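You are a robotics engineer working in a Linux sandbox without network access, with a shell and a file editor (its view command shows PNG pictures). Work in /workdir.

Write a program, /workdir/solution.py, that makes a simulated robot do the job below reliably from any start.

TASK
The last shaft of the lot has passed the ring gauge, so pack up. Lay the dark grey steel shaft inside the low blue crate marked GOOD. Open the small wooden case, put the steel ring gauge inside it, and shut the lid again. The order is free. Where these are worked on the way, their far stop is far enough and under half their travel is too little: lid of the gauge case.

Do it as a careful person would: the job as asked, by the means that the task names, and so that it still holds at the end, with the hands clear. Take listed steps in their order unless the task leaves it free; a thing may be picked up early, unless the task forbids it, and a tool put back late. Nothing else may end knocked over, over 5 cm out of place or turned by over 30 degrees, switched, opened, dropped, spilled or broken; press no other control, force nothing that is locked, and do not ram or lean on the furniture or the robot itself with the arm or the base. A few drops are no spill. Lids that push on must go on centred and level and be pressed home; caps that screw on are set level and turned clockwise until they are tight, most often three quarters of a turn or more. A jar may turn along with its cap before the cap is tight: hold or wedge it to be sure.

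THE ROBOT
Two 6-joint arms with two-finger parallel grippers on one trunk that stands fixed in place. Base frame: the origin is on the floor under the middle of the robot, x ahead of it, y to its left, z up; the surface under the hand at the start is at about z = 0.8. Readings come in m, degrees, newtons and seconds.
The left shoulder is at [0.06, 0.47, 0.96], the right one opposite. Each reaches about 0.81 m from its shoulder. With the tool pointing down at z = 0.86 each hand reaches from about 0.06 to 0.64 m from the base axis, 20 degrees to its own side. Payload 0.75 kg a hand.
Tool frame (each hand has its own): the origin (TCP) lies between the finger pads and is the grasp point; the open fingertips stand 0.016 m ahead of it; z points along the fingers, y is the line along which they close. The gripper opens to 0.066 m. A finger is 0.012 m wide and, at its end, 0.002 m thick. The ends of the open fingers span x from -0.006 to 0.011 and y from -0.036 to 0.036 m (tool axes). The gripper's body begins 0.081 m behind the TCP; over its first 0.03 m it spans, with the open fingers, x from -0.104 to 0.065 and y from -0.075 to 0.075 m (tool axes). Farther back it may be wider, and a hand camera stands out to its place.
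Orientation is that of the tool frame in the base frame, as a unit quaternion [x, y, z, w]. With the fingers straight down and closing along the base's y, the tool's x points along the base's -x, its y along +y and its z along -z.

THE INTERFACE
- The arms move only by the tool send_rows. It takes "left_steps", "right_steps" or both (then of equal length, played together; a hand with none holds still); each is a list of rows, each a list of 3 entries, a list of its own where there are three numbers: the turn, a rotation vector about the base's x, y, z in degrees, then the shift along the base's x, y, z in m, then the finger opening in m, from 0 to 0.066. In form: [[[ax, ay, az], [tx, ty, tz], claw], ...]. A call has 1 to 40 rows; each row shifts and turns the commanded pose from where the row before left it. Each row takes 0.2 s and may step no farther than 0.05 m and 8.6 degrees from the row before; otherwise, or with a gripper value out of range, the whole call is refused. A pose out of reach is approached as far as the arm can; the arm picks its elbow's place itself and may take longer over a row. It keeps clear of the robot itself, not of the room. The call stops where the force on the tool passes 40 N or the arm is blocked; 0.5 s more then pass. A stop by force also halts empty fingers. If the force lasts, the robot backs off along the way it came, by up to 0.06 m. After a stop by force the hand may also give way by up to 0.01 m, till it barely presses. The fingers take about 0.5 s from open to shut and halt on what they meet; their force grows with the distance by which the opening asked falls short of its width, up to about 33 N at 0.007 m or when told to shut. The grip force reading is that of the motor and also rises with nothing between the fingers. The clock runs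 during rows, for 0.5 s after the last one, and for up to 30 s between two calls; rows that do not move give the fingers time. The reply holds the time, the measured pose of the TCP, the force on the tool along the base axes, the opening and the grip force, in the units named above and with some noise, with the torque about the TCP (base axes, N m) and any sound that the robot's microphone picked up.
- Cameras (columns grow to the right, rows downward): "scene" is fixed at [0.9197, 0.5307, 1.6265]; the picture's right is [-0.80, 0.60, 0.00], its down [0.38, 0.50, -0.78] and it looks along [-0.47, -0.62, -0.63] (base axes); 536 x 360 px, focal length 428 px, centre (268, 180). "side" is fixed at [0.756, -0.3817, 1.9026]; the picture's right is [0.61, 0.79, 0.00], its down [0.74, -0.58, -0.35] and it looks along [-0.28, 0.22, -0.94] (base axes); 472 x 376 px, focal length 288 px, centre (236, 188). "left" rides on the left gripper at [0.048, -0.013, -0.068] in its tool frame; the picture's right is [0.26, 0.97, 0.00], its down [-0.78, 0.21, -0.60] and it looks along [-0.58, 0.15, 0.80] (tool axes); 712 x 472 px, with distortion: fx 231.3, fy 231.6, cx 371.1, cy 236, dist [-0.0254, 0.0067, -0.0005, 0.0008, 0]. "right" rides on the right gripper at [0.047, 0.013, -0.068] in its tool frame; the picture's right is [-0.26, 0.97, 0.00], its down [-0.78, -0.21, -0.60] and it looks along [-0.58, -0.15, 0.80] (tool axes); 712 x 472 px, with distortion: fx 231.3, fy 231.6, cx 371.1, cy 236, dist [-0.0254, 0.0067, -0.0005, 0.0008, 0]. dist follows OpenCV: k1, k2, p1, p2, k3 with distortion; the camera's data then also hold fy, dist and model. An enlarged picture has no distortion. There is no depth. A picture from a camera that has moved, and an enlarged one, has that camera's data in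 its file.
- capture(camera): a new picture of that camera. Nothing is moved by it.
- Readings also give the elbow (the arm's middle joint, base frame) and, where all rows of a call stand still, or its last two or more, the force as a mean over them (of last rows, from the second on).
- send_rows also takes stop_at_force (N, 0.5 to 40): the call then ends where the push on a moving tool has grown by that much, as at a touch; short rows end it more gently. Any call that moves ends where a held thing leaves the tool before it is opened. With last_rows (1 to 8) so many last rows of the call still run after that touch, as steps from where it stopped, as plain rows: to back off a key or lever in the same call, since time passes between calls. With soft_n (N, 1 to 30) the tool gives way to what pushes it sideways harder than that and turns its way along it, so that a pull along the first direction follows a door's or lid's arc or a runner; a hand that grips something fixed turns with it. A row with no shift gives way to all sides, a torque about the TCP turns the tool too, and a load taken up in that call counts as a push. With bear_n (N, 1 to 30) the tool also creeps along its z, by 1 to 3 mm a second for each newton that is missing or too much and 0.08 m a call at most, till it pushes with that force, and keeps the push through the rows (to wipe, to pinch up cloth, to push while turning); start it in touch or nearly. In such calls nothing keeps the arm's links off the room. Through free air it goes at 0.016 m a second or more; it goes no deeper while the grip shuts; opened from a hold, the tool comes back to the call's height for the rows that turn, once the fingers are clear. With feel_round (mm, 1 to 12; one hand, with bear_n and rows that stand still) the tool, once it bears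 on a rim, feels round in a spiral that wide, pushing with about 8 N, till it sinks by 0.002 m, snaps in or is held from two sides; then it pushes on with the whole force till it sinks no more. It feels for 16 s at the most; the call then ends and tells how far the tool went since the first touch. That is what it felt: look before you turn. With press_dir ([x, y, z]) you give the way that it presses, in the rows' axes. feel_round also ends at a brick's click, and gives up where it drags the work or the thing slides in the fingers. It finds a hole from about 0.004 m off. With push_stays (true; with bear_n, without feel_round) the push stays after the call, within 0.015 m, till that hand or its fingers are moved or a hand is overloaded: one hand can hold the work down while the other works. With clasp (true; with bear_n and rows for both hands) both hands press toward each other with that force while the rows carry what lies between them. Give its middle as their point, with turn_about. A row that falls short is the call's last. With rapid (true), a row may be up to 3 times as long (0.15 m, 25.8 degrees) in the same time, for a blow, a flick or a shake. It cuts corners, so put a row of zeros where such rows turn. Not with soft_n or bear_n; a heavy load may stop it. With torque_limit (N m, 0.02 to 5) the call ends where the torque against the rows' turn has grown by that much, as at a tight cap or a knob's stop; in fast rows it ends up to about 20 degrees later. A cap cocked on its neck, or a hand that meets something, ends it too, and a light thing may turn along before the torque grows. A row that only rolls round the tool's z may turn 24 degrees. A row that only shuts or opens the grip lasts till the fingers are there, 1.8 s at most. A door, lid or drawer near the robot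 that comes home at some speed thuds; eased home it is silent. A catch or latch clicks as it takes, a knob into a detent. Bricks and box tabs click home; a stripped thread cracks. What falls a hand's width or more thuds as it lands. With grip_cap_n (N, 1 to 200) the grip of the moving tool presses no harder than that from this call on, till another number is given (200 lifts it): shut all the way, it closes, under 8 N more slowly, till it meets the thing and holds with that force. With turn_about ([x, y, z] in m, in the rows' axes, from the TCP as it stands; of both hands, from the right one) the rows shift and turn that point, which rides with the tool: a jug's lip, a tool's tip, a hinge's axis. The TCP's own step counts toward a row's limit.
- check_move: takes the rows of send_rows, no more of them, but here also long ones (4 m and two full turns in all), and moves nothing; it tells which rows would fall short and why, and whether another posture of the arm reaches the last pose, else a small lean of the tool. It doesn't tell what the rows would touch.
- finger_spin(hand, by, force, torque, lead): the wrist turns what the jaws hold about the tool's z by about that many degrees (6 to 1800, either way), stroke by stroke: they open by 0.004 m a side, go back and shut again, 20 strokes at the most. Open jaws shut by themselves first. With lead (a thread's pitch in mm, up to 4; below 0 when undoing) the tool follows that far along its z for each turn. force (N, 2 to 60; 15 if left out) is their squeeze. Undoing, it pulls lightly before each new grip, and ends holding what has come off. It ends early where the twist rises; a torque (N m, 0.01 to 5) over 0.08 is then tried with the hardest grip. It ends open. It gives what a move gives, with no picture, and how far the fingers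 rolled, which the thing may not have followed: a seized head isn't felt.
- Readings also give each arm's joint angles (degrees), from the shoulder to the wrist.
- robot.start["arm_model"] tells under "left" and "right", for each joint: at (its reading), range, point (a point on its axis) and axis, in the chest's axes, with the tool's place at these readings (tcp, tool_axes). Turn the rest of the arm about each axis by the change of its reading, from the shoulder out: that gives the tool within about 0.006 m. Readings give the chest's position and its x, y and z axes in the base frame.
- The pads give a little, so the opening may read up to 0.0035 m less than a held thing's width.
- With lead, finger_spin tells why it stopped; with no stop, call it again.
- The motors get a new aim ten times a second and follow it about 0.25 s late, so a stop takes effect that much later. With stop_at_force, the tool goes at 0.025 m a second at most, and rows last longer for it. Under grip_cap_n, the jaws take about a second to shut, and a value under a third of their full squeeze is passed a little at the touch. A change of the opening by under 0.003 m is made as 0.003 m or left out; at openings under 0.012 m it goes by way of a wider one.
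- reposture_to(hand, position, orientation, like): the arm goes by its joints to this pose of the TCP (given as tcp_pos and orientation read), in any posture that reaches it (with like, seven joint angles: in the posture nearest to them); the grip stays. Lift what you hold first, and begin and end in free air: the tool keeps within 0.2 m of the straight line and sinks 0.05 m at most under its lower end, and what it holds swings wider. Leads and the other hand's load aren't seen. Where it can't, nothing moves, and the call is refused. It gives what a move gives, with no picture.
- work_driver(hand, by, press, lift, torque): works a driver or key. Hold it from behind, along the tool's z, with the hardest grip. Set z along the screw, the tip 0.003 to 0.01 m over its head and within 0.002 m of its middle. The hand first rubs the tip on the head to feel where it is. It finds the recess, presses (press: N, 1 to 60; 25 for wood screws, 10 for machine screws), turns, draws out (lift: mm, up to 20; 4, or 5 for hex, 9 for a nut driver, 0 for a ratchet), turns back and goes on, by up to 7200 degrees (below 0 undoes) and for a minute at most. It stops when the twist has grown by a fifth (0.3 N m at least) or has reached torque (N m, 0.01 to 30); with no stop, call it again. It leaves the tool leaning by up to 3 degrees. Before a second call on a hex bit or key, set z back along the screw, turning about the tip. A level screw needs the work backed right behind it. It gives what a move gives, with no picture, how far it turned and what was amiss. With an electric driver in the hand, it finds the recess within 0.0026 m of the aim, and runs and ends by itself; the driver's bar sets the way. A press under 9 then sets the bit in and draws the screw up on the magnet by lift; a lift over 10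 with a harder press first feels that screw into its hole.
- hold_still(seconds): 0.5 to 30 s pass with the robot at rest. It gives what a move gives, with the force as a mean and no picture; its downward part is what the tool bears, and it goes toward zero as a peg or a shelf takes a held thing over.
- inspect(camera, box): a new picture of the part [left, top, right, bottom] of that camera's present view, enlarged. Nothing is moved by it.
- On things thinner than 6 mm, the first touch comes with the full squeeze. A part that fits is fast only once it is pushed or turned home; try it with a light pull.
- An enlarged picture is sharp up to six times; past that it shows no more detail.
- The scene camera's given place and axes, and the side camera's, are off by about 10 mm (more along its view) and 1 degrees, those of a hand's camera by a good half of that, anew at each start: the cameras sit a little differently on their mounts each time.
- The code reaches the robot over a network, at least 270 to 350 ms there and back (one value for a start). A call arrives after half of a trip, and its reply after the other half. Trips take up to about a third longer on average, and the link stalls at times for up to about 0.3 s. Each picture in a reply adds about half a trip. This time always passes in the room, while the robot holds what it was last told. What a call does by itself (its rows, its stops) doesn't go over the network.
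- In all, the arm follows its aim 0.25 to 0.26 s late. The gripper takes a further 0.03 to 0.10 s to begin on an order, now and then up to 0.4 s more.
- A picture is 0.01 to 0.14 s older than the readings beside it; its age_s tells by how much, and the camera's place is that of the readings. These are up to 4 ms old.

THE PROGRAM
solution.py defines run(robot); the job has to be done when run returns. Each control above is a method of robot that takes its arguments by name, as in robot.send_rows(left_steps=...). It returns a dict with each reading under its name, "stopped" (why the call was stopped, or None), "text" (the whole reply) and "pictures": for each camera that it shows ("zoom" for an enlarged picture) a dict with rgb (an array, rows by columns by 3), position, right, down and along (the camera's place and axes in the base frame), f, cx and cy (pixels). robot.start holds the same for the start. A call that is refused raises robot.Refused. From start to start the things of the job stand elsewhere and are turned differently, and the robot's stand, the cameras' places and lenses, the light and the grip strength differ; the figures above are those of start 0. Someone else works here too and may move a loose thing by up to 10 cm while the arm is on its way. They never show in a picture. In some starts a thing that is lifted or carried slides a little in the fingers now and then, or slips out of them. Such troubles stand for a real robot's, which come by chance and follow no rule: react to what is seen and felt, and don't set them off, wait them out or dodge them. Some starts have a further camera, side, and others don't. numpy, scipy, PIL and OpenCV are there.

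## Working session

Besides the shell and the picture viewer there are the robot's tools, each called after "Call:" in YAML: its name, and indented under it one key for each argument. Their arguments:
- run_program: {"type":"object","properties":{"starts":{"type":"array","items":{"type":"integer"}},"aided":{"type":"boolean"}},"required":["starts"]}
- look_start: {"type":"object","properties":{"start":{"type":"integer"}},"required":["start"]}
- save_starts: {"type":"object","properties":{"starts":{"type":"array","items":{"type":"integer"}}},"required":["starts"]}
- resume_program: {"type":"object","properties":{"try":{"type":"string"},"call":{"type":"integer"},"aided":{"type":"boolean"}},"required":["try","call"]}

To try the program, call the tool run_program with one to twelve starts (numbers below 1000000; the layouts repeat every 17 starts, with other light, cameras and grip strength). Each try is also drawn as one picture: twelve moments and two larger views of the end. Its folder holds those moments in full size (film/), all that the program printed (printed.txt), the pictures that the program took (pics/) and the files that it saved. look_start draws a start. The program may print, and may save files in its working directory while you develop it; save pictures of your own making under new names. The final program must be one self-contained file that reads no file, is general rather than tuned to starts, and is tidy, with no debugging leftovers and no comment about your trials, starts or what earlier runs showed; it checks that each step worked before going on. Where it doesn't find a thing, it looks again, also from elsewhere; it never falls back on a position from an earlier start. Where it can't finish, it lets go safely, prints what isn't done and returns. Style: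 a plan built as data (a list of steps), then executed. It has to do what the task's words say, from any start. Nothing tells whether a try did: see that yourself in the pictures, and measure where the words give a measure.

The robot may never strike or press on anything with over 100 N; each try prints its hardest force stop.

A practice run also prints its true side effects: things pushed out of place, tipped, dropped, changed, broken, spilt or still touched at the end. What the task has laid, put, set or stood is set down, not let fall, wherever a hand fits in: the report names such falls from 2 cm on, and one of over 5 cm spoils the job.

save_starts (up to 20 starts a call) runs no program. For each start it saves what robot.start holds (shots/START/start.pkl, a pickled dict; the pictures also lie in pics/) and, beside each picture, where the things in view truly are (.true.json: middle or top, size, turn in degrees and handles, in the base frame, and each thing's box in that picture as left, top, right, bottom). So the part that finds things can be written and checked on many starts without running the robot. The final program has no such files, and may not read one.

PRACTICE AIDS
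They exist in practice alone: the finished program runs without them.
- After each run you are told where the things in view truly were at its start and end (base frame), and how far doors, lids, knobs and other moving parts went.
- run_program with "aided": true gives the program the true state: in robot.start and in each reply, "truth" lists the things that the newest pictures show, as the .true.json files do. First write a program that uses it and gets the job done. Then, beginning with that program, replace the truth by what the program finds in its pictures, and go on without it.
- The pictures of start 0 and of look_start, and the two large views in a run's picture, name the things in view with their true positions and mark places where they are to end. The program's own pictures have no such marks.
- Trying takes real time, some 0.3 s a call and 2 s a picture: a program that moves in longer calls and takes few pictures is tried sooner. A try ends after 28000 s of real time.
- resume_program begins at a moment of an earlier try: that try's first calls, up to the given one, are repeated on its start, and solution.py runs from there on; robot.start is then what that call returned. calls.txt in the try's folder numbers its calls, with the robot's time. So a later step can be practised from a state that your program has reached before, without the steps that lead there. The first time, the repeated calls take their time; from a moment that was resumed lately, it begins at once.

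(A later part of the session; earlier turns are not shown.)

```bash
cd /workdir; cat solution.py | head -80; cat dev/summ.py; python3 dev/summ.py 2>/dev/null | head -60; cat dev/jm.py | head -70; cat dev/hyst.py | head -60
```

```text
import numpy as np, pickle, os, time
from scipy.spatial.transform import Rotation as Ro
SH={'left':np.array([0.06,0.47,0.96]),'right':np.array([0.06,-0.47,0.96])}
def ori(yaw,tilt=(0,0)):
    return Ro.from_rotvec([tilt[0],tilt[1],0],degrees=True)*Ro.from_euler('z',yaw,degrees=True)*Ro.from_quat([0,1,0,0])
def az(h,p): return np.degrees(np.arctan2(p[1]-SH[h][1],p[0]-SH[h][0]))
def wrap(a): return (a+180)%360-180
def split(R,h,p):
    z=R.apply([0,0,1]); ax=np.cross([0,0,-1],z); s=np.linalg.norm(ax); t=ax/max(s,1e-9)*np.degrees(np.arctan2(s,-z[2]))
    x=Ro.from_rotvec(-t,degrees=True).apply(R.apply([-1,0,0])); y=np.degrees(np.arctan2(x[1],x[0]))
    return az(h,p)+wrap(y-az(h,p)),t[:2]
class X:
    def __init__(s,robot):
        s.r=robot; s.last=robot.start; s.log=[]; s.g={'left':0.066,'right':0.066}
        s.T={t['name']:t for t in robot.start['truth']}
    def pose(s,h): return np.array(s.last[h+'_tcp_pos']),Ro.from_quat(s.last[h+'_orientation'])
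    def send(s,h,rows,**kw):
        for i in range(0,len(rows),40):
            s.last=s.r.send_rows(**{h+'_steps':rows[i:i+40]},**kw)
            for t in s.last.get('truth',[]): s.T.setdefault(t['name'],{}).update(t)
        for l in s.last['text'].split('\n'):
            if 'short' in l or 'sound' in l or 'stop' in l: print('   !',l)
        return s.last
    def go(s,h,p,yaw,tilt=(0,0),g=None,step=0.03,fix=0,**kw):
        p=np.array(p,float)
        if g is not None: s.g[h]=g
        for k in range(1+fix):
            p0,R0=s.pose(h); y0,t0=split(R0,h,p0); y1=az(h,p)+wrap(yaw-az(h,p)); t1=np.array(tilt,float)
            n=int(max(1,np.ceil(np.linalg.norm(p-p0)/step),np.ceil((abs(y1-y0)+np.linalg.norm(t1-t0))/8)))
            rows=[];Rp=R0
            for i in range(1,n+1):
                R=ori(y0+(y1-y0)*i/n,t0+(t1-t0)*i/n); rows.append([list((R*Rp.inv()).as_rotvec(degrees=True)),list((p-p0)/n),s.g[h]]); Rp=R
            r=s.send(h,rows+[[[0,0,0],[0,0,0],s.g[h]]],**kw)
            p1,R1=s.pose(h)
            print(h,'to',np.round(p,3),round(yaw),'err',np.round((p1-p)*1000,1),np.round((R1*Rp.inv()).as_rotvec(degrees=True),1),'F',r[h+'_contact_force'],r[h+'_opening'],r['stopped'])
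        return r
    def rel(s,h,d,rv=(0,0,0),n=1,still=1,**kw):
        p0,_=s.pose(h)
        r=s.send(h,[[list(np.array(rv)/n),list(np.array(d)/n),s.g[h]]]*n+[[[0,0,0],[0,0,0],s.g[h]]]*still,**kw)
        p1,_=s.pose(h); print(h,'rel',np.round(np.array(d)*1000,1),'moved',np.round((p1-p0)*1000,1),'at',p1,'F',r[h+'_contact_force'],r[h+'_opening'],r[h+'_grasp_force'],r['stopped']); return r
    def grip(s,h,g,n=4,**kw):
        s.g[h]=g; return s.rel(h,[0,0,0],still=n-1,**kw)
    def pic(s,cam,tag='',box=None):
        r=s.r.capture(camera=cam) if box is None else s.r.inspect(camera=cam,box=box)
        for t in r.get('truth',[]): s.T.setdefault(t['name'],{}).update(t)
        s.log.append(dict(tag=tag,cam=cam,box=box,pic=list(r['pictures'].values())[0],read={k:v for k,v in s.last.items() if k not in('pictures','text','truth','arm_model')},truth={k:dict(v) for k,v in s.T.items()}))
        return s.log[-1]
    def save(s): pickle.dump(s.log,open('log.pkl','wb'))
import sys
def run(robot):
    sys.stdout=open('out.txt','w')
    x=X(robot); h='right'
    x.go('left',[0.36,0.40,0.97],0)
    sc=robot.start['pictures']['scene']
    p=np.array([0.50,-0.30,1.0]); d=p+[-0.05,0,0.09]-sc['position']; u=268+sc['f']*(d@sc['right'])/(d@sc['along']); v=180+sc['f']*(d@sc['down'])/(d@sc['along'])
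    el=np.degrees(np.arcsin(-d[2]/np.linalg.norm(d))); box=[int(u-110),max(0,int(v-73)),int(u+110),max(0,int(v-73))+148]
    for yaw,g in((0,0.066),(0,0.01),(90,0.01),(-90,0.01)):
        x.go(h,p,yaw,(0,-el),g=g,fix=1); x.pic('scene','grip',box)
    x.go(h,[0.56,-0.32,1.0],0,(0,0),g=0.066); x.pic(h,'crate')
    x.go(h,[0.50,-0.32,1.05],0,(0,0),g=0.066); x.pic(h,'crate')
    x.go(h,[0.62,-0.32,1.05],0,(0,-25),g=0.066); x.pic(h,'crate')
    x.go(h,[0.58,-0.32,1.15],0,(0,-25),g=0.066); x.pic(h,'crate')
    x.go(h,[0.46,-0.06,1.10],30,(15,-20),g=0.066); x.pic(h,'dial')
    x.save(); sys.stdout.flush()
import json,pickle,sys,glob,os
for s in sorted(int(x) for x in os.listdir('shots')):
    T={}
    for f in glob.glob(f'shots/{s}/pics/*.true.json'):
        for t in json.load(open(f))['things']: T.setdefault(t['name'],{}).update(t)
    d=pickle.load(open(f'shots/{s}/start.pkl','rb'))
    sh=T['dark steel shaft'];cr=T['crate for good shafts'];l=T['lid of the gauge case'];r=[v for k,v in T.items() if 'ring' in k][0];c=T['wooden gauge case']
    print(s,'shaft',sh['centre'],sh['yaw'],'| crate',cr.get('top'),cr.get('centre'),cr['size'],cr['yaw'],'| ring',r['name'][:5],r['centre'],r['size'])
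    print('    case',c['centre'],c['size'],c['yaw'],'h',l['handles'],l['shut_open'],'dial',T.get('dial arm',{}).get('centre'), len(d['pictures']), d['left_tcp_pos'],d['right_tcp_pos'])
    for k in T:
        if k not in('dark steel shaft','crate for good shafts','lid of the gauge case','wooden gauge case','10 mm GO ring gauge','gauge case','dial arm','dial plunger'): print('      ',T[k])
0 shaft [0.363, -0.212, 0.805] 70.0 | crate [0.73, -0.27, 0.814] None [0.26, 0.37] -90.0 | ring 10 mm [0.437, -0.021, 0.805] [0.032, 0.032, 0.01]
    case [0.286, 0.154, 0.81] [0.14, 0.09, 0.02] 160.0 h [[0.305, 0.205, 0.823]] [0.0, 105.0] dial [0.588, 0.066, 0.925] 4 [0.3256, 0.1403, 1.0583] [0.3304, -0.1276, 1.0454]
1 shaft [0.4, -0.077, 0.805] -57.0 | crate [0.783, -0.318, 0.814] None [0.26, 0.37] 88.0 | ring 10 mm [0.415, 0.085, 0.805] [0.032, 0.032, 0.01]
    case [0.442, 0.23, 0.81] [0.14, 0.09, 0.02] 96.0 h [[0.496, 0.235, 0.823]] [0.0, 105.0] dial [0.588, 0.016, 0.925] 4 [0.3067, 0.1773, 1.0811] [0.3384, -0.1036, 1.0253]
       {'name': 'steel shaft', 'centre': [0.629, -0.312, 0.819], 'size': [0.25, 0.01, 0.01], 'yaw': 88.0, 'tilt': 0, 'foot_top_z': [0.814, 0.824], 'box': [211, 129, 229, 162]}
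2 shaft [0.39, -0.239, 0.805] 15.0 | crate [0.78, -0.32, 0.814] None [0.26, 0.37] -90.0 | ring 10 mm [0.493, -0.163, 0.805] [0.032, 0.032, 0.01]
    case [0.328, 0.037, 0.81] [0.14, 0.09, 0.02] 82.0 h [[0.382, 0.03, 0.823]] [0.0, 105.0] dial [0.638, 0.016, 0.925] 4 [0.351, 0.0464, 1.0225] [0.3473, -0.2334, 1.065]
       {'name': 'dial needle', 'centre': [0.614, 0.02, 0.931], 'moves': 'turns', 'axis': [1.0, 0.0, 0.0], 'pivot': [0.614, 0.02, 0.94], 'now': -0.1, 'shut_open': [0.0, 576.0], 'box': [291, 335, 298, 359]}
3 shaft [0.433, -0.277, 0.805] -141.0 | crate [0.78, -0.37, 0.814] None [0.26, 0.37] -90.0 | ring 10 mm [0.532, -0.02, 0.805] [0.032, 0.032, 0.01]
    case [0.36, 0.191, 0.81] [0.14, 0.09, 0.02] -72.0 h [[0.309, 0.174, 0.823]] [0.0, 105.0] dial [0.638, -0.034, 0.925] 4 [0.3223, 0.1478, 1.0603] [0.3231, -0.1453, 1.0612]
4 shaft [0.308, -0.141, 0.805] -94.0 | crate [0.73, -0.27, 0.814] None [0.26, 0.37] -90.0 | ring 10 mm [0.476, -0.024, 0.805] [0.032, 0.032, 0.01]
    case [0.319, 0.117, 0.81] [0.14, 0.09, 0.02] -31.0 h [[0.291, 0.071, 0.823]] [0.0, 105.0] dial [0.588, 0.066, 0.925] 4 [0.3716, 0.1908, 1.0249] [0.3182, -0.1556, 1.0249]
       {'name': 'dial needle', 'centre': [0.564, 0.07, 0.931], 'moves': 'turns', 'axis': [1.0, 0.0, 0.0], 'pivot': [0.564, 0.07, 0.94], 'now': -0.1, 'shut_open': [0.0, 576.0], 'box': [617, 286, 641, 309]}
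5 shaft [0.329, -0.269, 0.805] 32.0 | crate [0.73, -0.32, 0.814] None [0.26, 0.37] -90.0 | ring 10 mm [0.353, -0.147, 0.805] [0.032, 0.032, 0.01]
    case [0.435, 0.073, 0.81] [0.14, 0.09, 0.02] -136.0 h [[0.398, 0.112, 0.823]] [0.0, 105.0] dial [0.588, 0.016, 0.925] 4 [0.3367, 0.1108, 1.0465] [0.2595, -0.1297, 1.1065]
       {'name': 'dial needle', 'centre': [0.564, 0.02, 0.931], 'moves': 'turns', 'axis': [1.0, 0.0, 0.0], 'pivot': [0.564, 0.02, 0.94], 'now': -0.1, 'shut_open': [0.0, 576.0], 'box': [249, 291, 258, 312]}
6 shaft [0.266, -0.088, 0.805] 72.0 | crate [0.73, -0.37, 0.814] None [0.26, 0.37] -90.0 | ring 10 mm [0.415, -0.075, 0.805] [0.032, 0.032, 0.01]
    case [0.344, 0.173, 0.81] [0.14, 0.09, 0.02] 55.0 h [[0.388, 0.142, 0.823]] [0.0, 105.0] dial [0.588, -0.034, 0.925] 4 [0.2599, 0.1283, 1.1035] [0.2663, -0.1146, 1.0743]
7 shaft [0.371, -0.177, 0.805] 11.0 | crate [0.73, -0.32, 0.814] [0.73, -0.32, 0.837] [0.3, 0.41, 0.075] -90.0 | ring 10 mm [0.416, -0.022, 0.805] [0.032, 0.032, 0.01]
    case [0.284, 0.087, 0.81] [0.14, 0.09, 0.02] -16.0 h [[0.269, 0.035, 0.823]] [0.0, 105.0] dial [0.588, 0.016, 0.925] 4 [0.2749, 0.0925, 1.0778] [0.3595, -0.2139, 1.0253]
8 shaft [0.285, -0.216, 0.805] 77.0 | crate [0.73, -0.37, 0.814] None [0.26, 0.37] -90.0 | ring 10 mm [0.407, -0.09, 0.805] [0.032, 0.032, 0.01]
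    case [0.361, 0.133, 0.81] [0.14, 0.09, 0.02] -16.0 h [[0.346, 0.081, 0.823]] [0.0, 105.0] dial [0.588, -0.034, 0.925] 4 [0.2811, 0.0748, 1.0754] [0.3195, -0.153, 1.0256]
       {'name': 'dial needle', 'centre': [0.564, -0.03, 0.931], 'moves': 'turns', 'axis': [1.0, 0.0, 0.0], 'pivot': [0.564, -0.03, 0.94], 'now': -0.1, 'shut_open': [0.0, 576.0], 'box': [517, 316, 529, 339]}
9 shaft [0.337, -0.188, 0.805] -99.0 | crate [0.73, -0.32, 0.814] None [0.26, 0.37] -90.0 | ring 10 mm [0.412, -0.08, 0.805] [0.032, 0.032, 0.01]
    case [0.373, 0.077, 0.81] [0.14, 0.09, 0.02] 146.0 h [[0.403, 0.122, 0.823]] [0.0, 105.0] dial [0.588, 0.016, 0.925] 4 [0.3246, 0.1421, 1.0248] [0.2979, -0.1914, 1.1375]
       {'name': 'dial needle', 'centre': [0.564, 0.02, 0.931], 'moves': 'turns', 'axis': [1.0, 0.0, 0.0], 'pivot': [0.564, 0.02, 0.94], 'now': -0.1, 'shut_open': [0.0, 576.0], 'box': [196, 316, 212, 340]}
10 shaft [0.365, -0.213, 0.805] 122.0 | crate [0.73, -0.32, 0.814] None [0.26, 0.37] -90.0 | ring 10 mm [0.486, -0.091, 0.805] [0.032, 0.032, 0.01]
    case [0.391, 0.254, 0.81] [0.14, 0.09, 0.02] -87.0 h [[0.337, 0.251, 0.823]] [0.0, 105.0] dial [0.588, 0.016, 0.925] 4 [0.3658, 0.2031, 1.0255] [0.3482, -0.0649, 1.024]
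       {'name': 'dial needle', 'centre': [0.564, 0.02, 0.931], 'moves': 'turns', 'axis': [1.0, 0.0, 0.0], 'pivot': [0.564, 0.02, 0.94], 'now': -0.1, 'shut_open': [0.0, 576.0], 'box': [485, 315, 496, 339]}
       {'name': 'steel shaft', 'centre': [0.659, 0.454, 0.805], 'size': [0.25, 0.01, 0.01], 'yaw': 180.0, 'tilt': 18, 'foot_top_z': [0.799, 0.811], 'box': [416, 302, 447, 341]}
11 shaft [0.344, -0.114, 0.805] -130.0 | crate [0.78, -0.32, 0.814] None [0.26, 0.37] -90.0 | ring 10 mm [0.465, -0.186, 0.805] [0.032, 0.032, 0.01]
    case [0.454, 0.127, 0.81] [0.14, 0.09, 0.02] 67.0 h [[0.504, 0.106, 0.823]] [0.0, 105.0] dial [0.638, 0.016, 0.925] 4 [0.3327, 0.1211, 1.0248] [0.3253, -0.1403, 1.0251]
       {'name': 'dial needle', 'centre': [0.614, 0.02, 0.931], 'moves': 'turns', 'axis': [1.0, 0.0, 0.0], 'pivot': [0.614, 0.02, 0.94], 'now': -0.1, 'shut_open': [0.0, 576.0], 'box': [248, 320, 256, 340]}
12 shaft [0.4, -0.149, 0.805] -22.0 | crate [0.78, -0.27, 0.814] None [0.26, 0.37] -90.0 | ring 10 mm [0.365, -0.03, 0.805] [0.032, 0.032, 0.01]
    case [0.425, 0.103, 0.81] [0.14, 0.09, 0.02] 130.0 h [[0.466, 0.138, 0.823]] [0.0, 105.0] dial [0.638, 0.066, 0.925] 4 [0.3317, 0.1248, 1.0249] [0.3204, -0.1514, 1.0253]
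       {'name': 'dial needle', 'centre': [0.614, 0.07, 0.931], 'moves': 'turns', 'axis': [1.0, 0.0, 0.0], 'pivot': [0.614, 0.07, 0.94], 'now': -0.1, 'shut_open': [0.0, 576.0], 'box': [282, 333, 289, 355]}
13 shaft [0.344, -0.127, 0.805] -179.0 | crate [0.797, -0.198, 0.814] None [0.26, 0.37] 91.0 | ring 10 mm [0.46, 0.009, 0.805] [0.032, 0.032, 0.01]
    case [0.335, 0.191, 0.81] [0.14, 0.09, 0.02] 66.0 h [[0.384, 0.169, 0.823]] [0.0, 105.0] dial [0.588, 0.116, 0.925] 4 [0.2989, 0.1911, 1.0937] [0.2795, -0.0759, 1.0694]
       {'name': 'steel shaft', 'centre': [0.632, -0.2, 0.819], 'size': [0.25, 0.01, 0.01], 'yaw': 91.0, 'tilt': 24, 'foot_top_z': [0.812, 0.826], 'box': [183, 252, 287, 285]}
14 shaft [0.31, -0.173, 0.805] 90.0 | crate [0.741, -0.258, 0.814] None [0.26, 0.37] 86.0 | ring 10 mm [0.447, -0.109, 0.805] [0.032, 0.032, 0.01]
    case [0.445, 0.122, 0.81] [0.14, 0.09, 0.02] -82.0 h [[0.391, 0.115, 0.823]] [0.0, 105.0] dial [0.638, 0.066, 0.925] 4 [0.3153, 0.1615, 1.0571] [0.3292, -0.1296, 1.0255]
       {'name': 'steel shaft', 'centre': [0.587, -0.248, 0.819], 'size': [0.25, 0.01, 0.01], 'yaw': 86.0, 'tilt': 0, 'foot_top_z': [0.814, 0.824], 'box': [200, 185, 271, 211]}
15 shaft [0.395, -0.095, 0.805] -72.0 | crate [0.73, -0.32, 0.814] None [0.26, 0.37] -90.0 | ring 10 mm [0.309, -0.001, 0.805] [0.032, 0.032, 0.01]
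    case [0.454, 0.189, 0.81] [0.14, 0.09, 0.02] -124.0 h [[0.409, 0.219, 0.823]] [0.0, 105.0] dial [0.588, 0.016, 0.925] 4 [0.3037, 0.1834, 1.0748] [0.3291, -0.1306, 1.0245]
16 shaft [0.288, -0.045, 0.805] -129.0 | crate [0.73, -0.32, 0.814] None [0.26, 0.37] -90.0 | ring 10 mm [0.406, -0.041, 0.805] [0.032, 0.032, 0.01]
    case [0.462, 0.221, 0.81] [0.14, 0.09, 0.02] -51.0 h [[0.42, 0.187, 0.823]] [0.0, 105.0] dial [0.588, 0.016, 0.925] 4 [0.2943, 0.1977, 1.1452] [0.3309, -0.1258, 1.025]
17 shaft [0.363, -0.212, 0.805] 70.0 | crate [0.73, -0.27, 0.814] None [0.26, 0.37] -90.0 | ring 10 mm [0.437, -0.021, 0.805] [0.032, 0.032, 0.01]
    case [0.286, 0.154, 0.81] [0.14, 0.09, 0.02] 160.0 h [[0.305, 0.205, 0.823]] [0.0, 105.0] dial [0.588, 0.066, 0.925] 4 [0.2996, 0.1903, 1.0913] [0.3361, -0.1124, 1.0499]
18 shaft [0.4, -0.077, 0.805] -57.0 | crate [0.783, -0.318, 0.814] None [0.26, 0.37] 88.0 | ring 10 mm [0.415, 0.085, 0.805] [0.032, 0.032, 0.01]
    case [0.442, 0.23, 0.81] [0.14, 0.09, 0.02] 96.0 h [[0.496, 0.235, 0.823]] [0.0, 105.0] dial [0.588, 0.016, 0.925] 4 [0.3402, 0.2437, 1.083] [0.3359, -0.1121, 1.0494]
       {'name': 'steel shaft', 'centre': [0.628, -0.312, 0.819], 'size': [0.25, 0.01, 0.01], 'yaw': 88.0, 'tilt': 0, 'foot_top_z': [0.814, 0.824], 'box': [176, 203, 248, 224]}
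19 shaft [0.39, -0.239, 0.805] 15.0 | crate [0.78, -0.32, 0.814] None [0.26, 0.37] -90.0 | ring 10 mm [0.493, -0.163, 0.805] [0.032, 0.032, 0.01]
    case [0.328, 0.037, 0.81] [0.14, 0.09, 0.02] 83.0 h [[0.382, 0.03, 0.823]] [0.0, 105.0] dial [0.638, 0.016, 0.925] 4 [0.351, 0.0473, 1.0226] [0.3591, -0.214, 1.0486]
       {'name': 'dial needle', 'centre': [0.614, 0.02, 0.931], 'moves': 'turns', 'axis': [1.0, 0.0, 0.0], 'pivot': [0.614, 0.02, 0.94], 'now': -0.1, 'shut_open': [0.0, 576.0], 'box': [297, 333, 304, 356]}
20 shaft [0.433, -0.277, 0.805] -141.0 | crate [0.78, -0.37, 0.814] None [0.26, 0.37] -90.0 | ring 10 mm [0.532, -0.02, 0.805] [0.032, 0.032, 0.01]
    case [0.36, 0.191, 0.81] [0.14, 0.09, 0.02] -72.0 h [[0.309, 0.174, 0.823]] [0.0, 105.0] dial [0.638, -0.034, 0.925] 4 [0.3121, 0.1682, 1.0615] [0.2623, -0.1244, 1.074]
21 shaft [0.308, -0.141, 0.805] -94.0 | crate [0.73, -0.27, 0.814] None [0.26, 0.37] -90.0 | ring 10 mm [0.476, -0.024, 0.805] [0.032, 0.032, 0.01]
    case [0.319, 0.117, 0.81] [0.14, 0.09, 0.02] -31.0 h [[0.291, 0.071, 0.823]] [0.0, 105.0] dial [0.588, 0.066, 0.925] 4 [0.3239, 0.1427, 1.0248] [0.2628, -0.1221, 1.0717]
       {'name': 'dial needle', 'centre': [0.564, 0.07, 0.931], 'moves': 'turns', 'axis': [1.0, 0.0, 0.0], 'pivot': [0.564, 0.07, 0.94], 'now': -0.1, 'shut_open': [0.0, 576.0], 'box': [269, 332, 277, 355]}
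22 shaft [0.329, -0.269, 0.805] 32.0 | crate [0.73, -0.32, 0.814] None [0.26, 0.37] -90.0 | ring 10 mm [0.353, -0.147, 0.805] [0.032, 0.032, 0.01]
from v0 import *
O=pickle.load(open('armerr.pkl','rb'))
def axes(m,j):
    R=np.eye(3);t=np.zeros(3);A=[];P=[]
    for a,p,q0,q in zip(np.array(m['axis']),np.array(m['point']),m['at'],j):
        if not a.any(): continue
        a=R@a;p=R@p+t;A.append(a);P.append(p);Q=Ro.from_rotvec(a*np.radians(q-q0)).as_matrix();R=Q@R;t=Q@(t-p)+p
    return np.array(A),np.array(P)+[0,0,.96],R@m['tcp']+t+[0,0,.96]
for s in(0,4,7,10):
    m=pickle.load(open(f'../shots/{s}/start.pkl','rb'))['arm_model']['left'];J=[];Y=[]
    for s_,r,y in O:
        if s_!=s: continue
        A,P,tcp=axes(m,r['left_joint angles']);p=np.array(r['left_tcp_pos']);R=Ro.from_quat(r['left_orientation']).as_matrix()
        Jp=np.hstack([np.cross(A,p-P).T,np.eye(3),R]);Jr=np.hstack([A.T,np.zeros((3,6))])
        J.append(np.vstack([Jp/.0005,Jr/.004]));Y.append(np.r_[y[:3]/.0005,y[3:]/.004])
    J=np.vstack(J);Y=np.concatenate(Y);sg=np.r_[[.04]*6,[.003]*3,[.005]*3]
    x=np.linalg.lstsq(np.vstack([J,np.diag(1/sg)]),np.r_[Y,np.zeros(12)],rcond=None)[0];r=(Y-J@x).reshape(-1,6)
    print(s,np.degrees(x[:6]).round(2),(x[6:]*1000).round(1),'rms mm',(r[:,:3].std(0)*.5).round(2),'deg',np.degrees(r[:,3:].std(0)*.004).round(2),'fk',np.round((tcp-p)*1000,1))
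from v0 import *
import sys
H=pickle.load(open(sys.argv[1]+'/H.pkl','rb')); S=pickle.load(open('shots/4/start.pkl','rb')); m=S['arm_model']['left']
def fk(j):
    R=np.eye(3);t=np.zeros(3);A=[];P=[]
    for a,p,q0,q in zip(np.array(m['axis']),np.array(m['point']),m['at'],j):
        if not a.any(): continue
        a=R@a;p=R@p+t;A.append(a);P.append(p);Q=Ro.from_rotvec(a*np.radians(q-q0)).as_matrix();R=Q@R;t=Q@(t-p)+p
    tcp=R@m['tcp']+t; A=np.array(A)
    return np.vstack([np.cross(A,tcp-np.array(P)).T,A.T])
pc=np.array(S['left_tcp_pos']);Rc=Ro.from_quat(S['left_orientation']);pp=pc.copy()
a=np.radians(-28);B=np.array([[np.cos(a),np.sin(a),0],[-np.sin(a),np.cos(a),0],[0,0,1]])
np.set_printoptions(precision=1,suppress=True,floatmode='fixed',sign=' ')
for h,rows,kw,r in H:
    p0=pc.copy()
    for rv,d,g in rows: pc=pc+d;Rc=Ro.from_rotvec(rv,degrees=True)*Rc
    p=np.array(r['left_tcp_pos']);e=np.r_[pc-p,(Rc*Ro.from_quat(r['left_orientation']).inv()).as_rotvec()]
    dq=np.degrees(np.linalg.solve(fk(r['left_joint angles']),e))
    print(B@(pc-p0)*1e3,'mv',B@(p-pp)*1e3,'z%.4f'%p[2],'dq',np.array2string(dq,precision=2),'F',np.round(B@r['left_contact_force']).astype(int),r['stopped'] or '');pp=p
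```

View /workdir/start0/pics/000_scene.png

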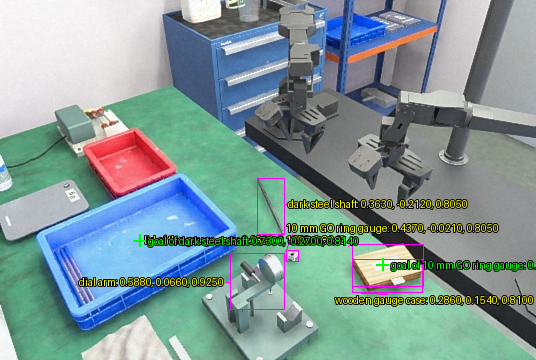

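View /workdir/start0/pics/000_side.png

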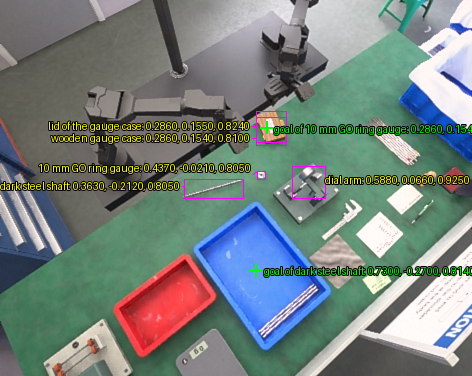

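```bash
cd /workdir; python3 -c "
import pickle
d=pickle.load(open('shots/3/start.pkl','rb'))
print([k for k in d]); print(d['arm_model']['right']); print(d['right_joint angles'], d['right_tcp_pos'], d['right_orientation'], d['chest position'], d['chest axes'])
print({k:v for k,v in d['pictures']['left'].items() if k!='rgb'})
L=pickle.load(open('runs/006_start13/log.pkl','rb')); print(L[-1]['read'].keys())
for t in L[-1]['truth'].values(): print(t)
"; cat dev/mont.py
```

```text
['stopped', 'text', 'time_s', 'left_tcp_pos', 'left_orientation', 'left_contact_force', 'left_wrist_torque', 'left_opening', 'left_grasp_force', 'left_joint angles', 'left_elbow', 'right_tcp_pos', 'right_orientation', 'right_contact_force', 'right_wrist_torque', 'right_opening', 'right_grasp_force', 'right_joint angles', 'right_elbow', 'chest position', 'chest axes', 'pictures', 'arm_model']
{'at': [50.99, 11.9, 0.0, 74.33, -0.03, 94.23, 50.95], 'range': [[-175.0, 175.0], [-104.0, 70.0], [0.0, 0.0], [2.0, 178.0], [-175.0, 175.0], [-105.0, 126.0], [-175.0, 175.0]], 'point': [[0.06, -0.47, -0.048], [0.06, -0.47, 0.0], [0.06, -0.47, 0.0], [0.1356, -0.3766, 0.2813], [0.2612, -0.2216, 0.2944], [0.3241, -0.144, 0.301], [0.3236, -0.1447, 0.1962]], 'axis': [[0.0, 0.0, 1.0], [-0.777, 0.6295, 0.0], [0.0, 0.0, 0.0], [-0.777, 0.6295, 0.0], [0.6281, 0.7754, 0.0656], [-0.777, 0.6295, -0.0006], [-0.0047, -0.0067, -1.0]], 'slides': [False, False, False, False, False, False, False], 'tcp': [0.3232, -0.1454, 0.1012], 'tool_axes': [[-1.0, 0.0002, 0.0039], [0.0001, 1.0, -0.0067], [-0.0039, -0.0067, -1.0]]}
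[51.0, 11.9, 0.0, 74.3, 0.0, 94.2, 51.0] [0.3231, -0.1453, 1.0612] [0.0, 1.0, -0.003, -0.002] [0.0001, -0.0, 0.9601] [[1.0, 0.0, 0.0], [0.0, 1.0, 0.0], [0.0, 0.0, 1.0]]
{'position': array([0.2753, 0.1345, 1.1296]), 'right': array([-0.2538,  0.9672,  0.0121]), 'down': array([0.7817, 0.1978, 0.5915]), 'along': array([ 0.5697,  0.1596, -0.8062]), 'f': 231.3, 'cx': 371.1, 'cy': 236.0, 'fy': 231.6, 'dist': array([-0.0254,  0.0067, -0.0005,  0.0008,  0.    ]), 'model': 'radial', 'age_s': 0.046}
dict_keys(['stopped', 'time_s', 'left_tcp_pos', 'left_orientation', 'left_contact_force', 'left_wrist_torque', 'left_opening', 'left_grasp_force', 'left_joint angles', 'left_elbow', 'right_tcp_pos', 'right_orientation', 'right_contact_force', 'right_wrist_torque', 'right_opening', 'right_grasp_force', 'right_joint angles', 'right_elbow', "right joints allow a turn about the tool's z of", 'chest position', 'chest axes'])
{'name': 'dark steel shaft', 'centre': [0.344, -0.127, 0.805], 'size': [0.25, 0.01, 0.01], 'yaw': -179.0, 'tilt': 0, 'foot_top_z': [0.8, 0.81]}
{'name': 'crate for good shafts', 'top': [0.797, -0.198, 0.814], 'size': [0.26, 0.37], 'yaw': 91.0, 'centre': [0.797, -0.198, 0.837], 'tilt': 0, 'foot_top_z': [0.8, 0.875]}
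{'name': 'lid of the gauge case', 'centre': [0.336, 0.191, 0.824], 'handles': [[0.384, 0.169, 0.823]], 'moves': 'turns', 'axis': [-0.4, -0.91, 0.0], 'pivot': [0.292, 0.21, 0.82], 'now': -0.0, 'shut_open': [0.0, 105.0]}
{'name': '10 mm GO ring gauge', 'centre': [0.46, 0.009, 0.805], 'size': [0.032, 0.032, 0.01], 'yaw': -56.0, 'tilt': 0, 'foot_top_z': [0.8, 0.81]}
{'name': 'gauge case', 'top': [0.335, 0.191, 0.806], 'size': [0.124, 0.074], 'yaw': 66.0}
{'name': 'wooden gauge case', 'centre': [0.335, 0.191, 0.81], 'size': [0.14, 0.09, 0.02], 'yaw': 66.0, 'tilt': 0, 'foot_top_z': [0.8, 0.82]}
{'name': 'dial arm', 'centre': [0.588, 0.116, 0.925], 'handles': [[0.593, 0.062, 0.9]], 'moves': 'turns', 'axis': [0.0, 1.0, 0.0], 'pivot': [0.66, 0.12, 0.9], 'now': -0.0, 'shut_open': [0.0, 100.0]}
{'name': 'dial plunger', 'centre': [0.575, 0.12, 0.874], 'moves': 'slides', 'axis': [0.0, 0.0, 1.0], 'now': -0.0, 'shut_open': [0.0, 0.008]}
{'name': 'steel shaft', 'centre': [0.648, 0.595, 0.805], 'size': [0.25, 0.01, 0.01], 'yaw': 180.0, 'tilt': 27, 'foot_top_z': [0.798, 0.812]}
{'name': 'red-marked steel shaft', 'centre': [0.662, 0.565, 0.805], 'size': [0.25, 0.011, 0.011], 'yaw': 180.0, 'tilt': 21, 'foot_top_z': [0.798, 0.812]}
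{'name': 'yellow-marked steel shaft', 'centre': [0.657, 0.615, 0.805], 'size': [0.25, 0.009, 0.009], 'yaw': 180.0, 'tilt': 0, 'foot_top_z': [0.8, 0.809]}
{'name': 'reject crate', 'centre': [0.62, -0.54, 0.837], 'size': [0.3, 0.19, 0.075], 'yaw': -90.0, 'tilt': 0, 'foot_top_z': [0.8, 0.875]}
{'name': 'right bench drawer', 'centre': [0.392, -0.38, 0.652], 'handles': [[0.21, -0.38, 0.67]], 'moves': 'slides', 'axis': [-1.0, 0.0, 0.0], 'now': 0.0, 'shut_open': [0.0, 0.34]}
import sys,cv2,numpy as np
# mont.py out cols scale files...
out,cols,sc=sys.argv[1],int(sys.argv[2]),float(sys.argv[3])
ims=[]
for f in sys.argv[4:]:
    im=cv2.imread(f); im=cv2.resize(im,None,fx=sc,fy=sc,interpolation=cv2.INTER_AREA if sc<1 else cv2.INTER_CUBIC)
    cv2.putText(im,'/'.join(f.split('/')[-3::2])[:-4],(3,14),0,0.45,(0,0,255),1); ims.append(im)
H=max(i.shape[0] for i in ims);W=max(i.shape[1] for i in ims)
ims=[cv2.copyMakeBorder(i,0,H-i.shape[0],0,W-i.shape[1],0) for i in ims]
while len(ims)%cols: ims.append(ims[0]*0)
cv2.imwrite(out,np.vstack([np.hstack(ims[i:i+cols]) for i in range(0,len(ims),cols)]))
```

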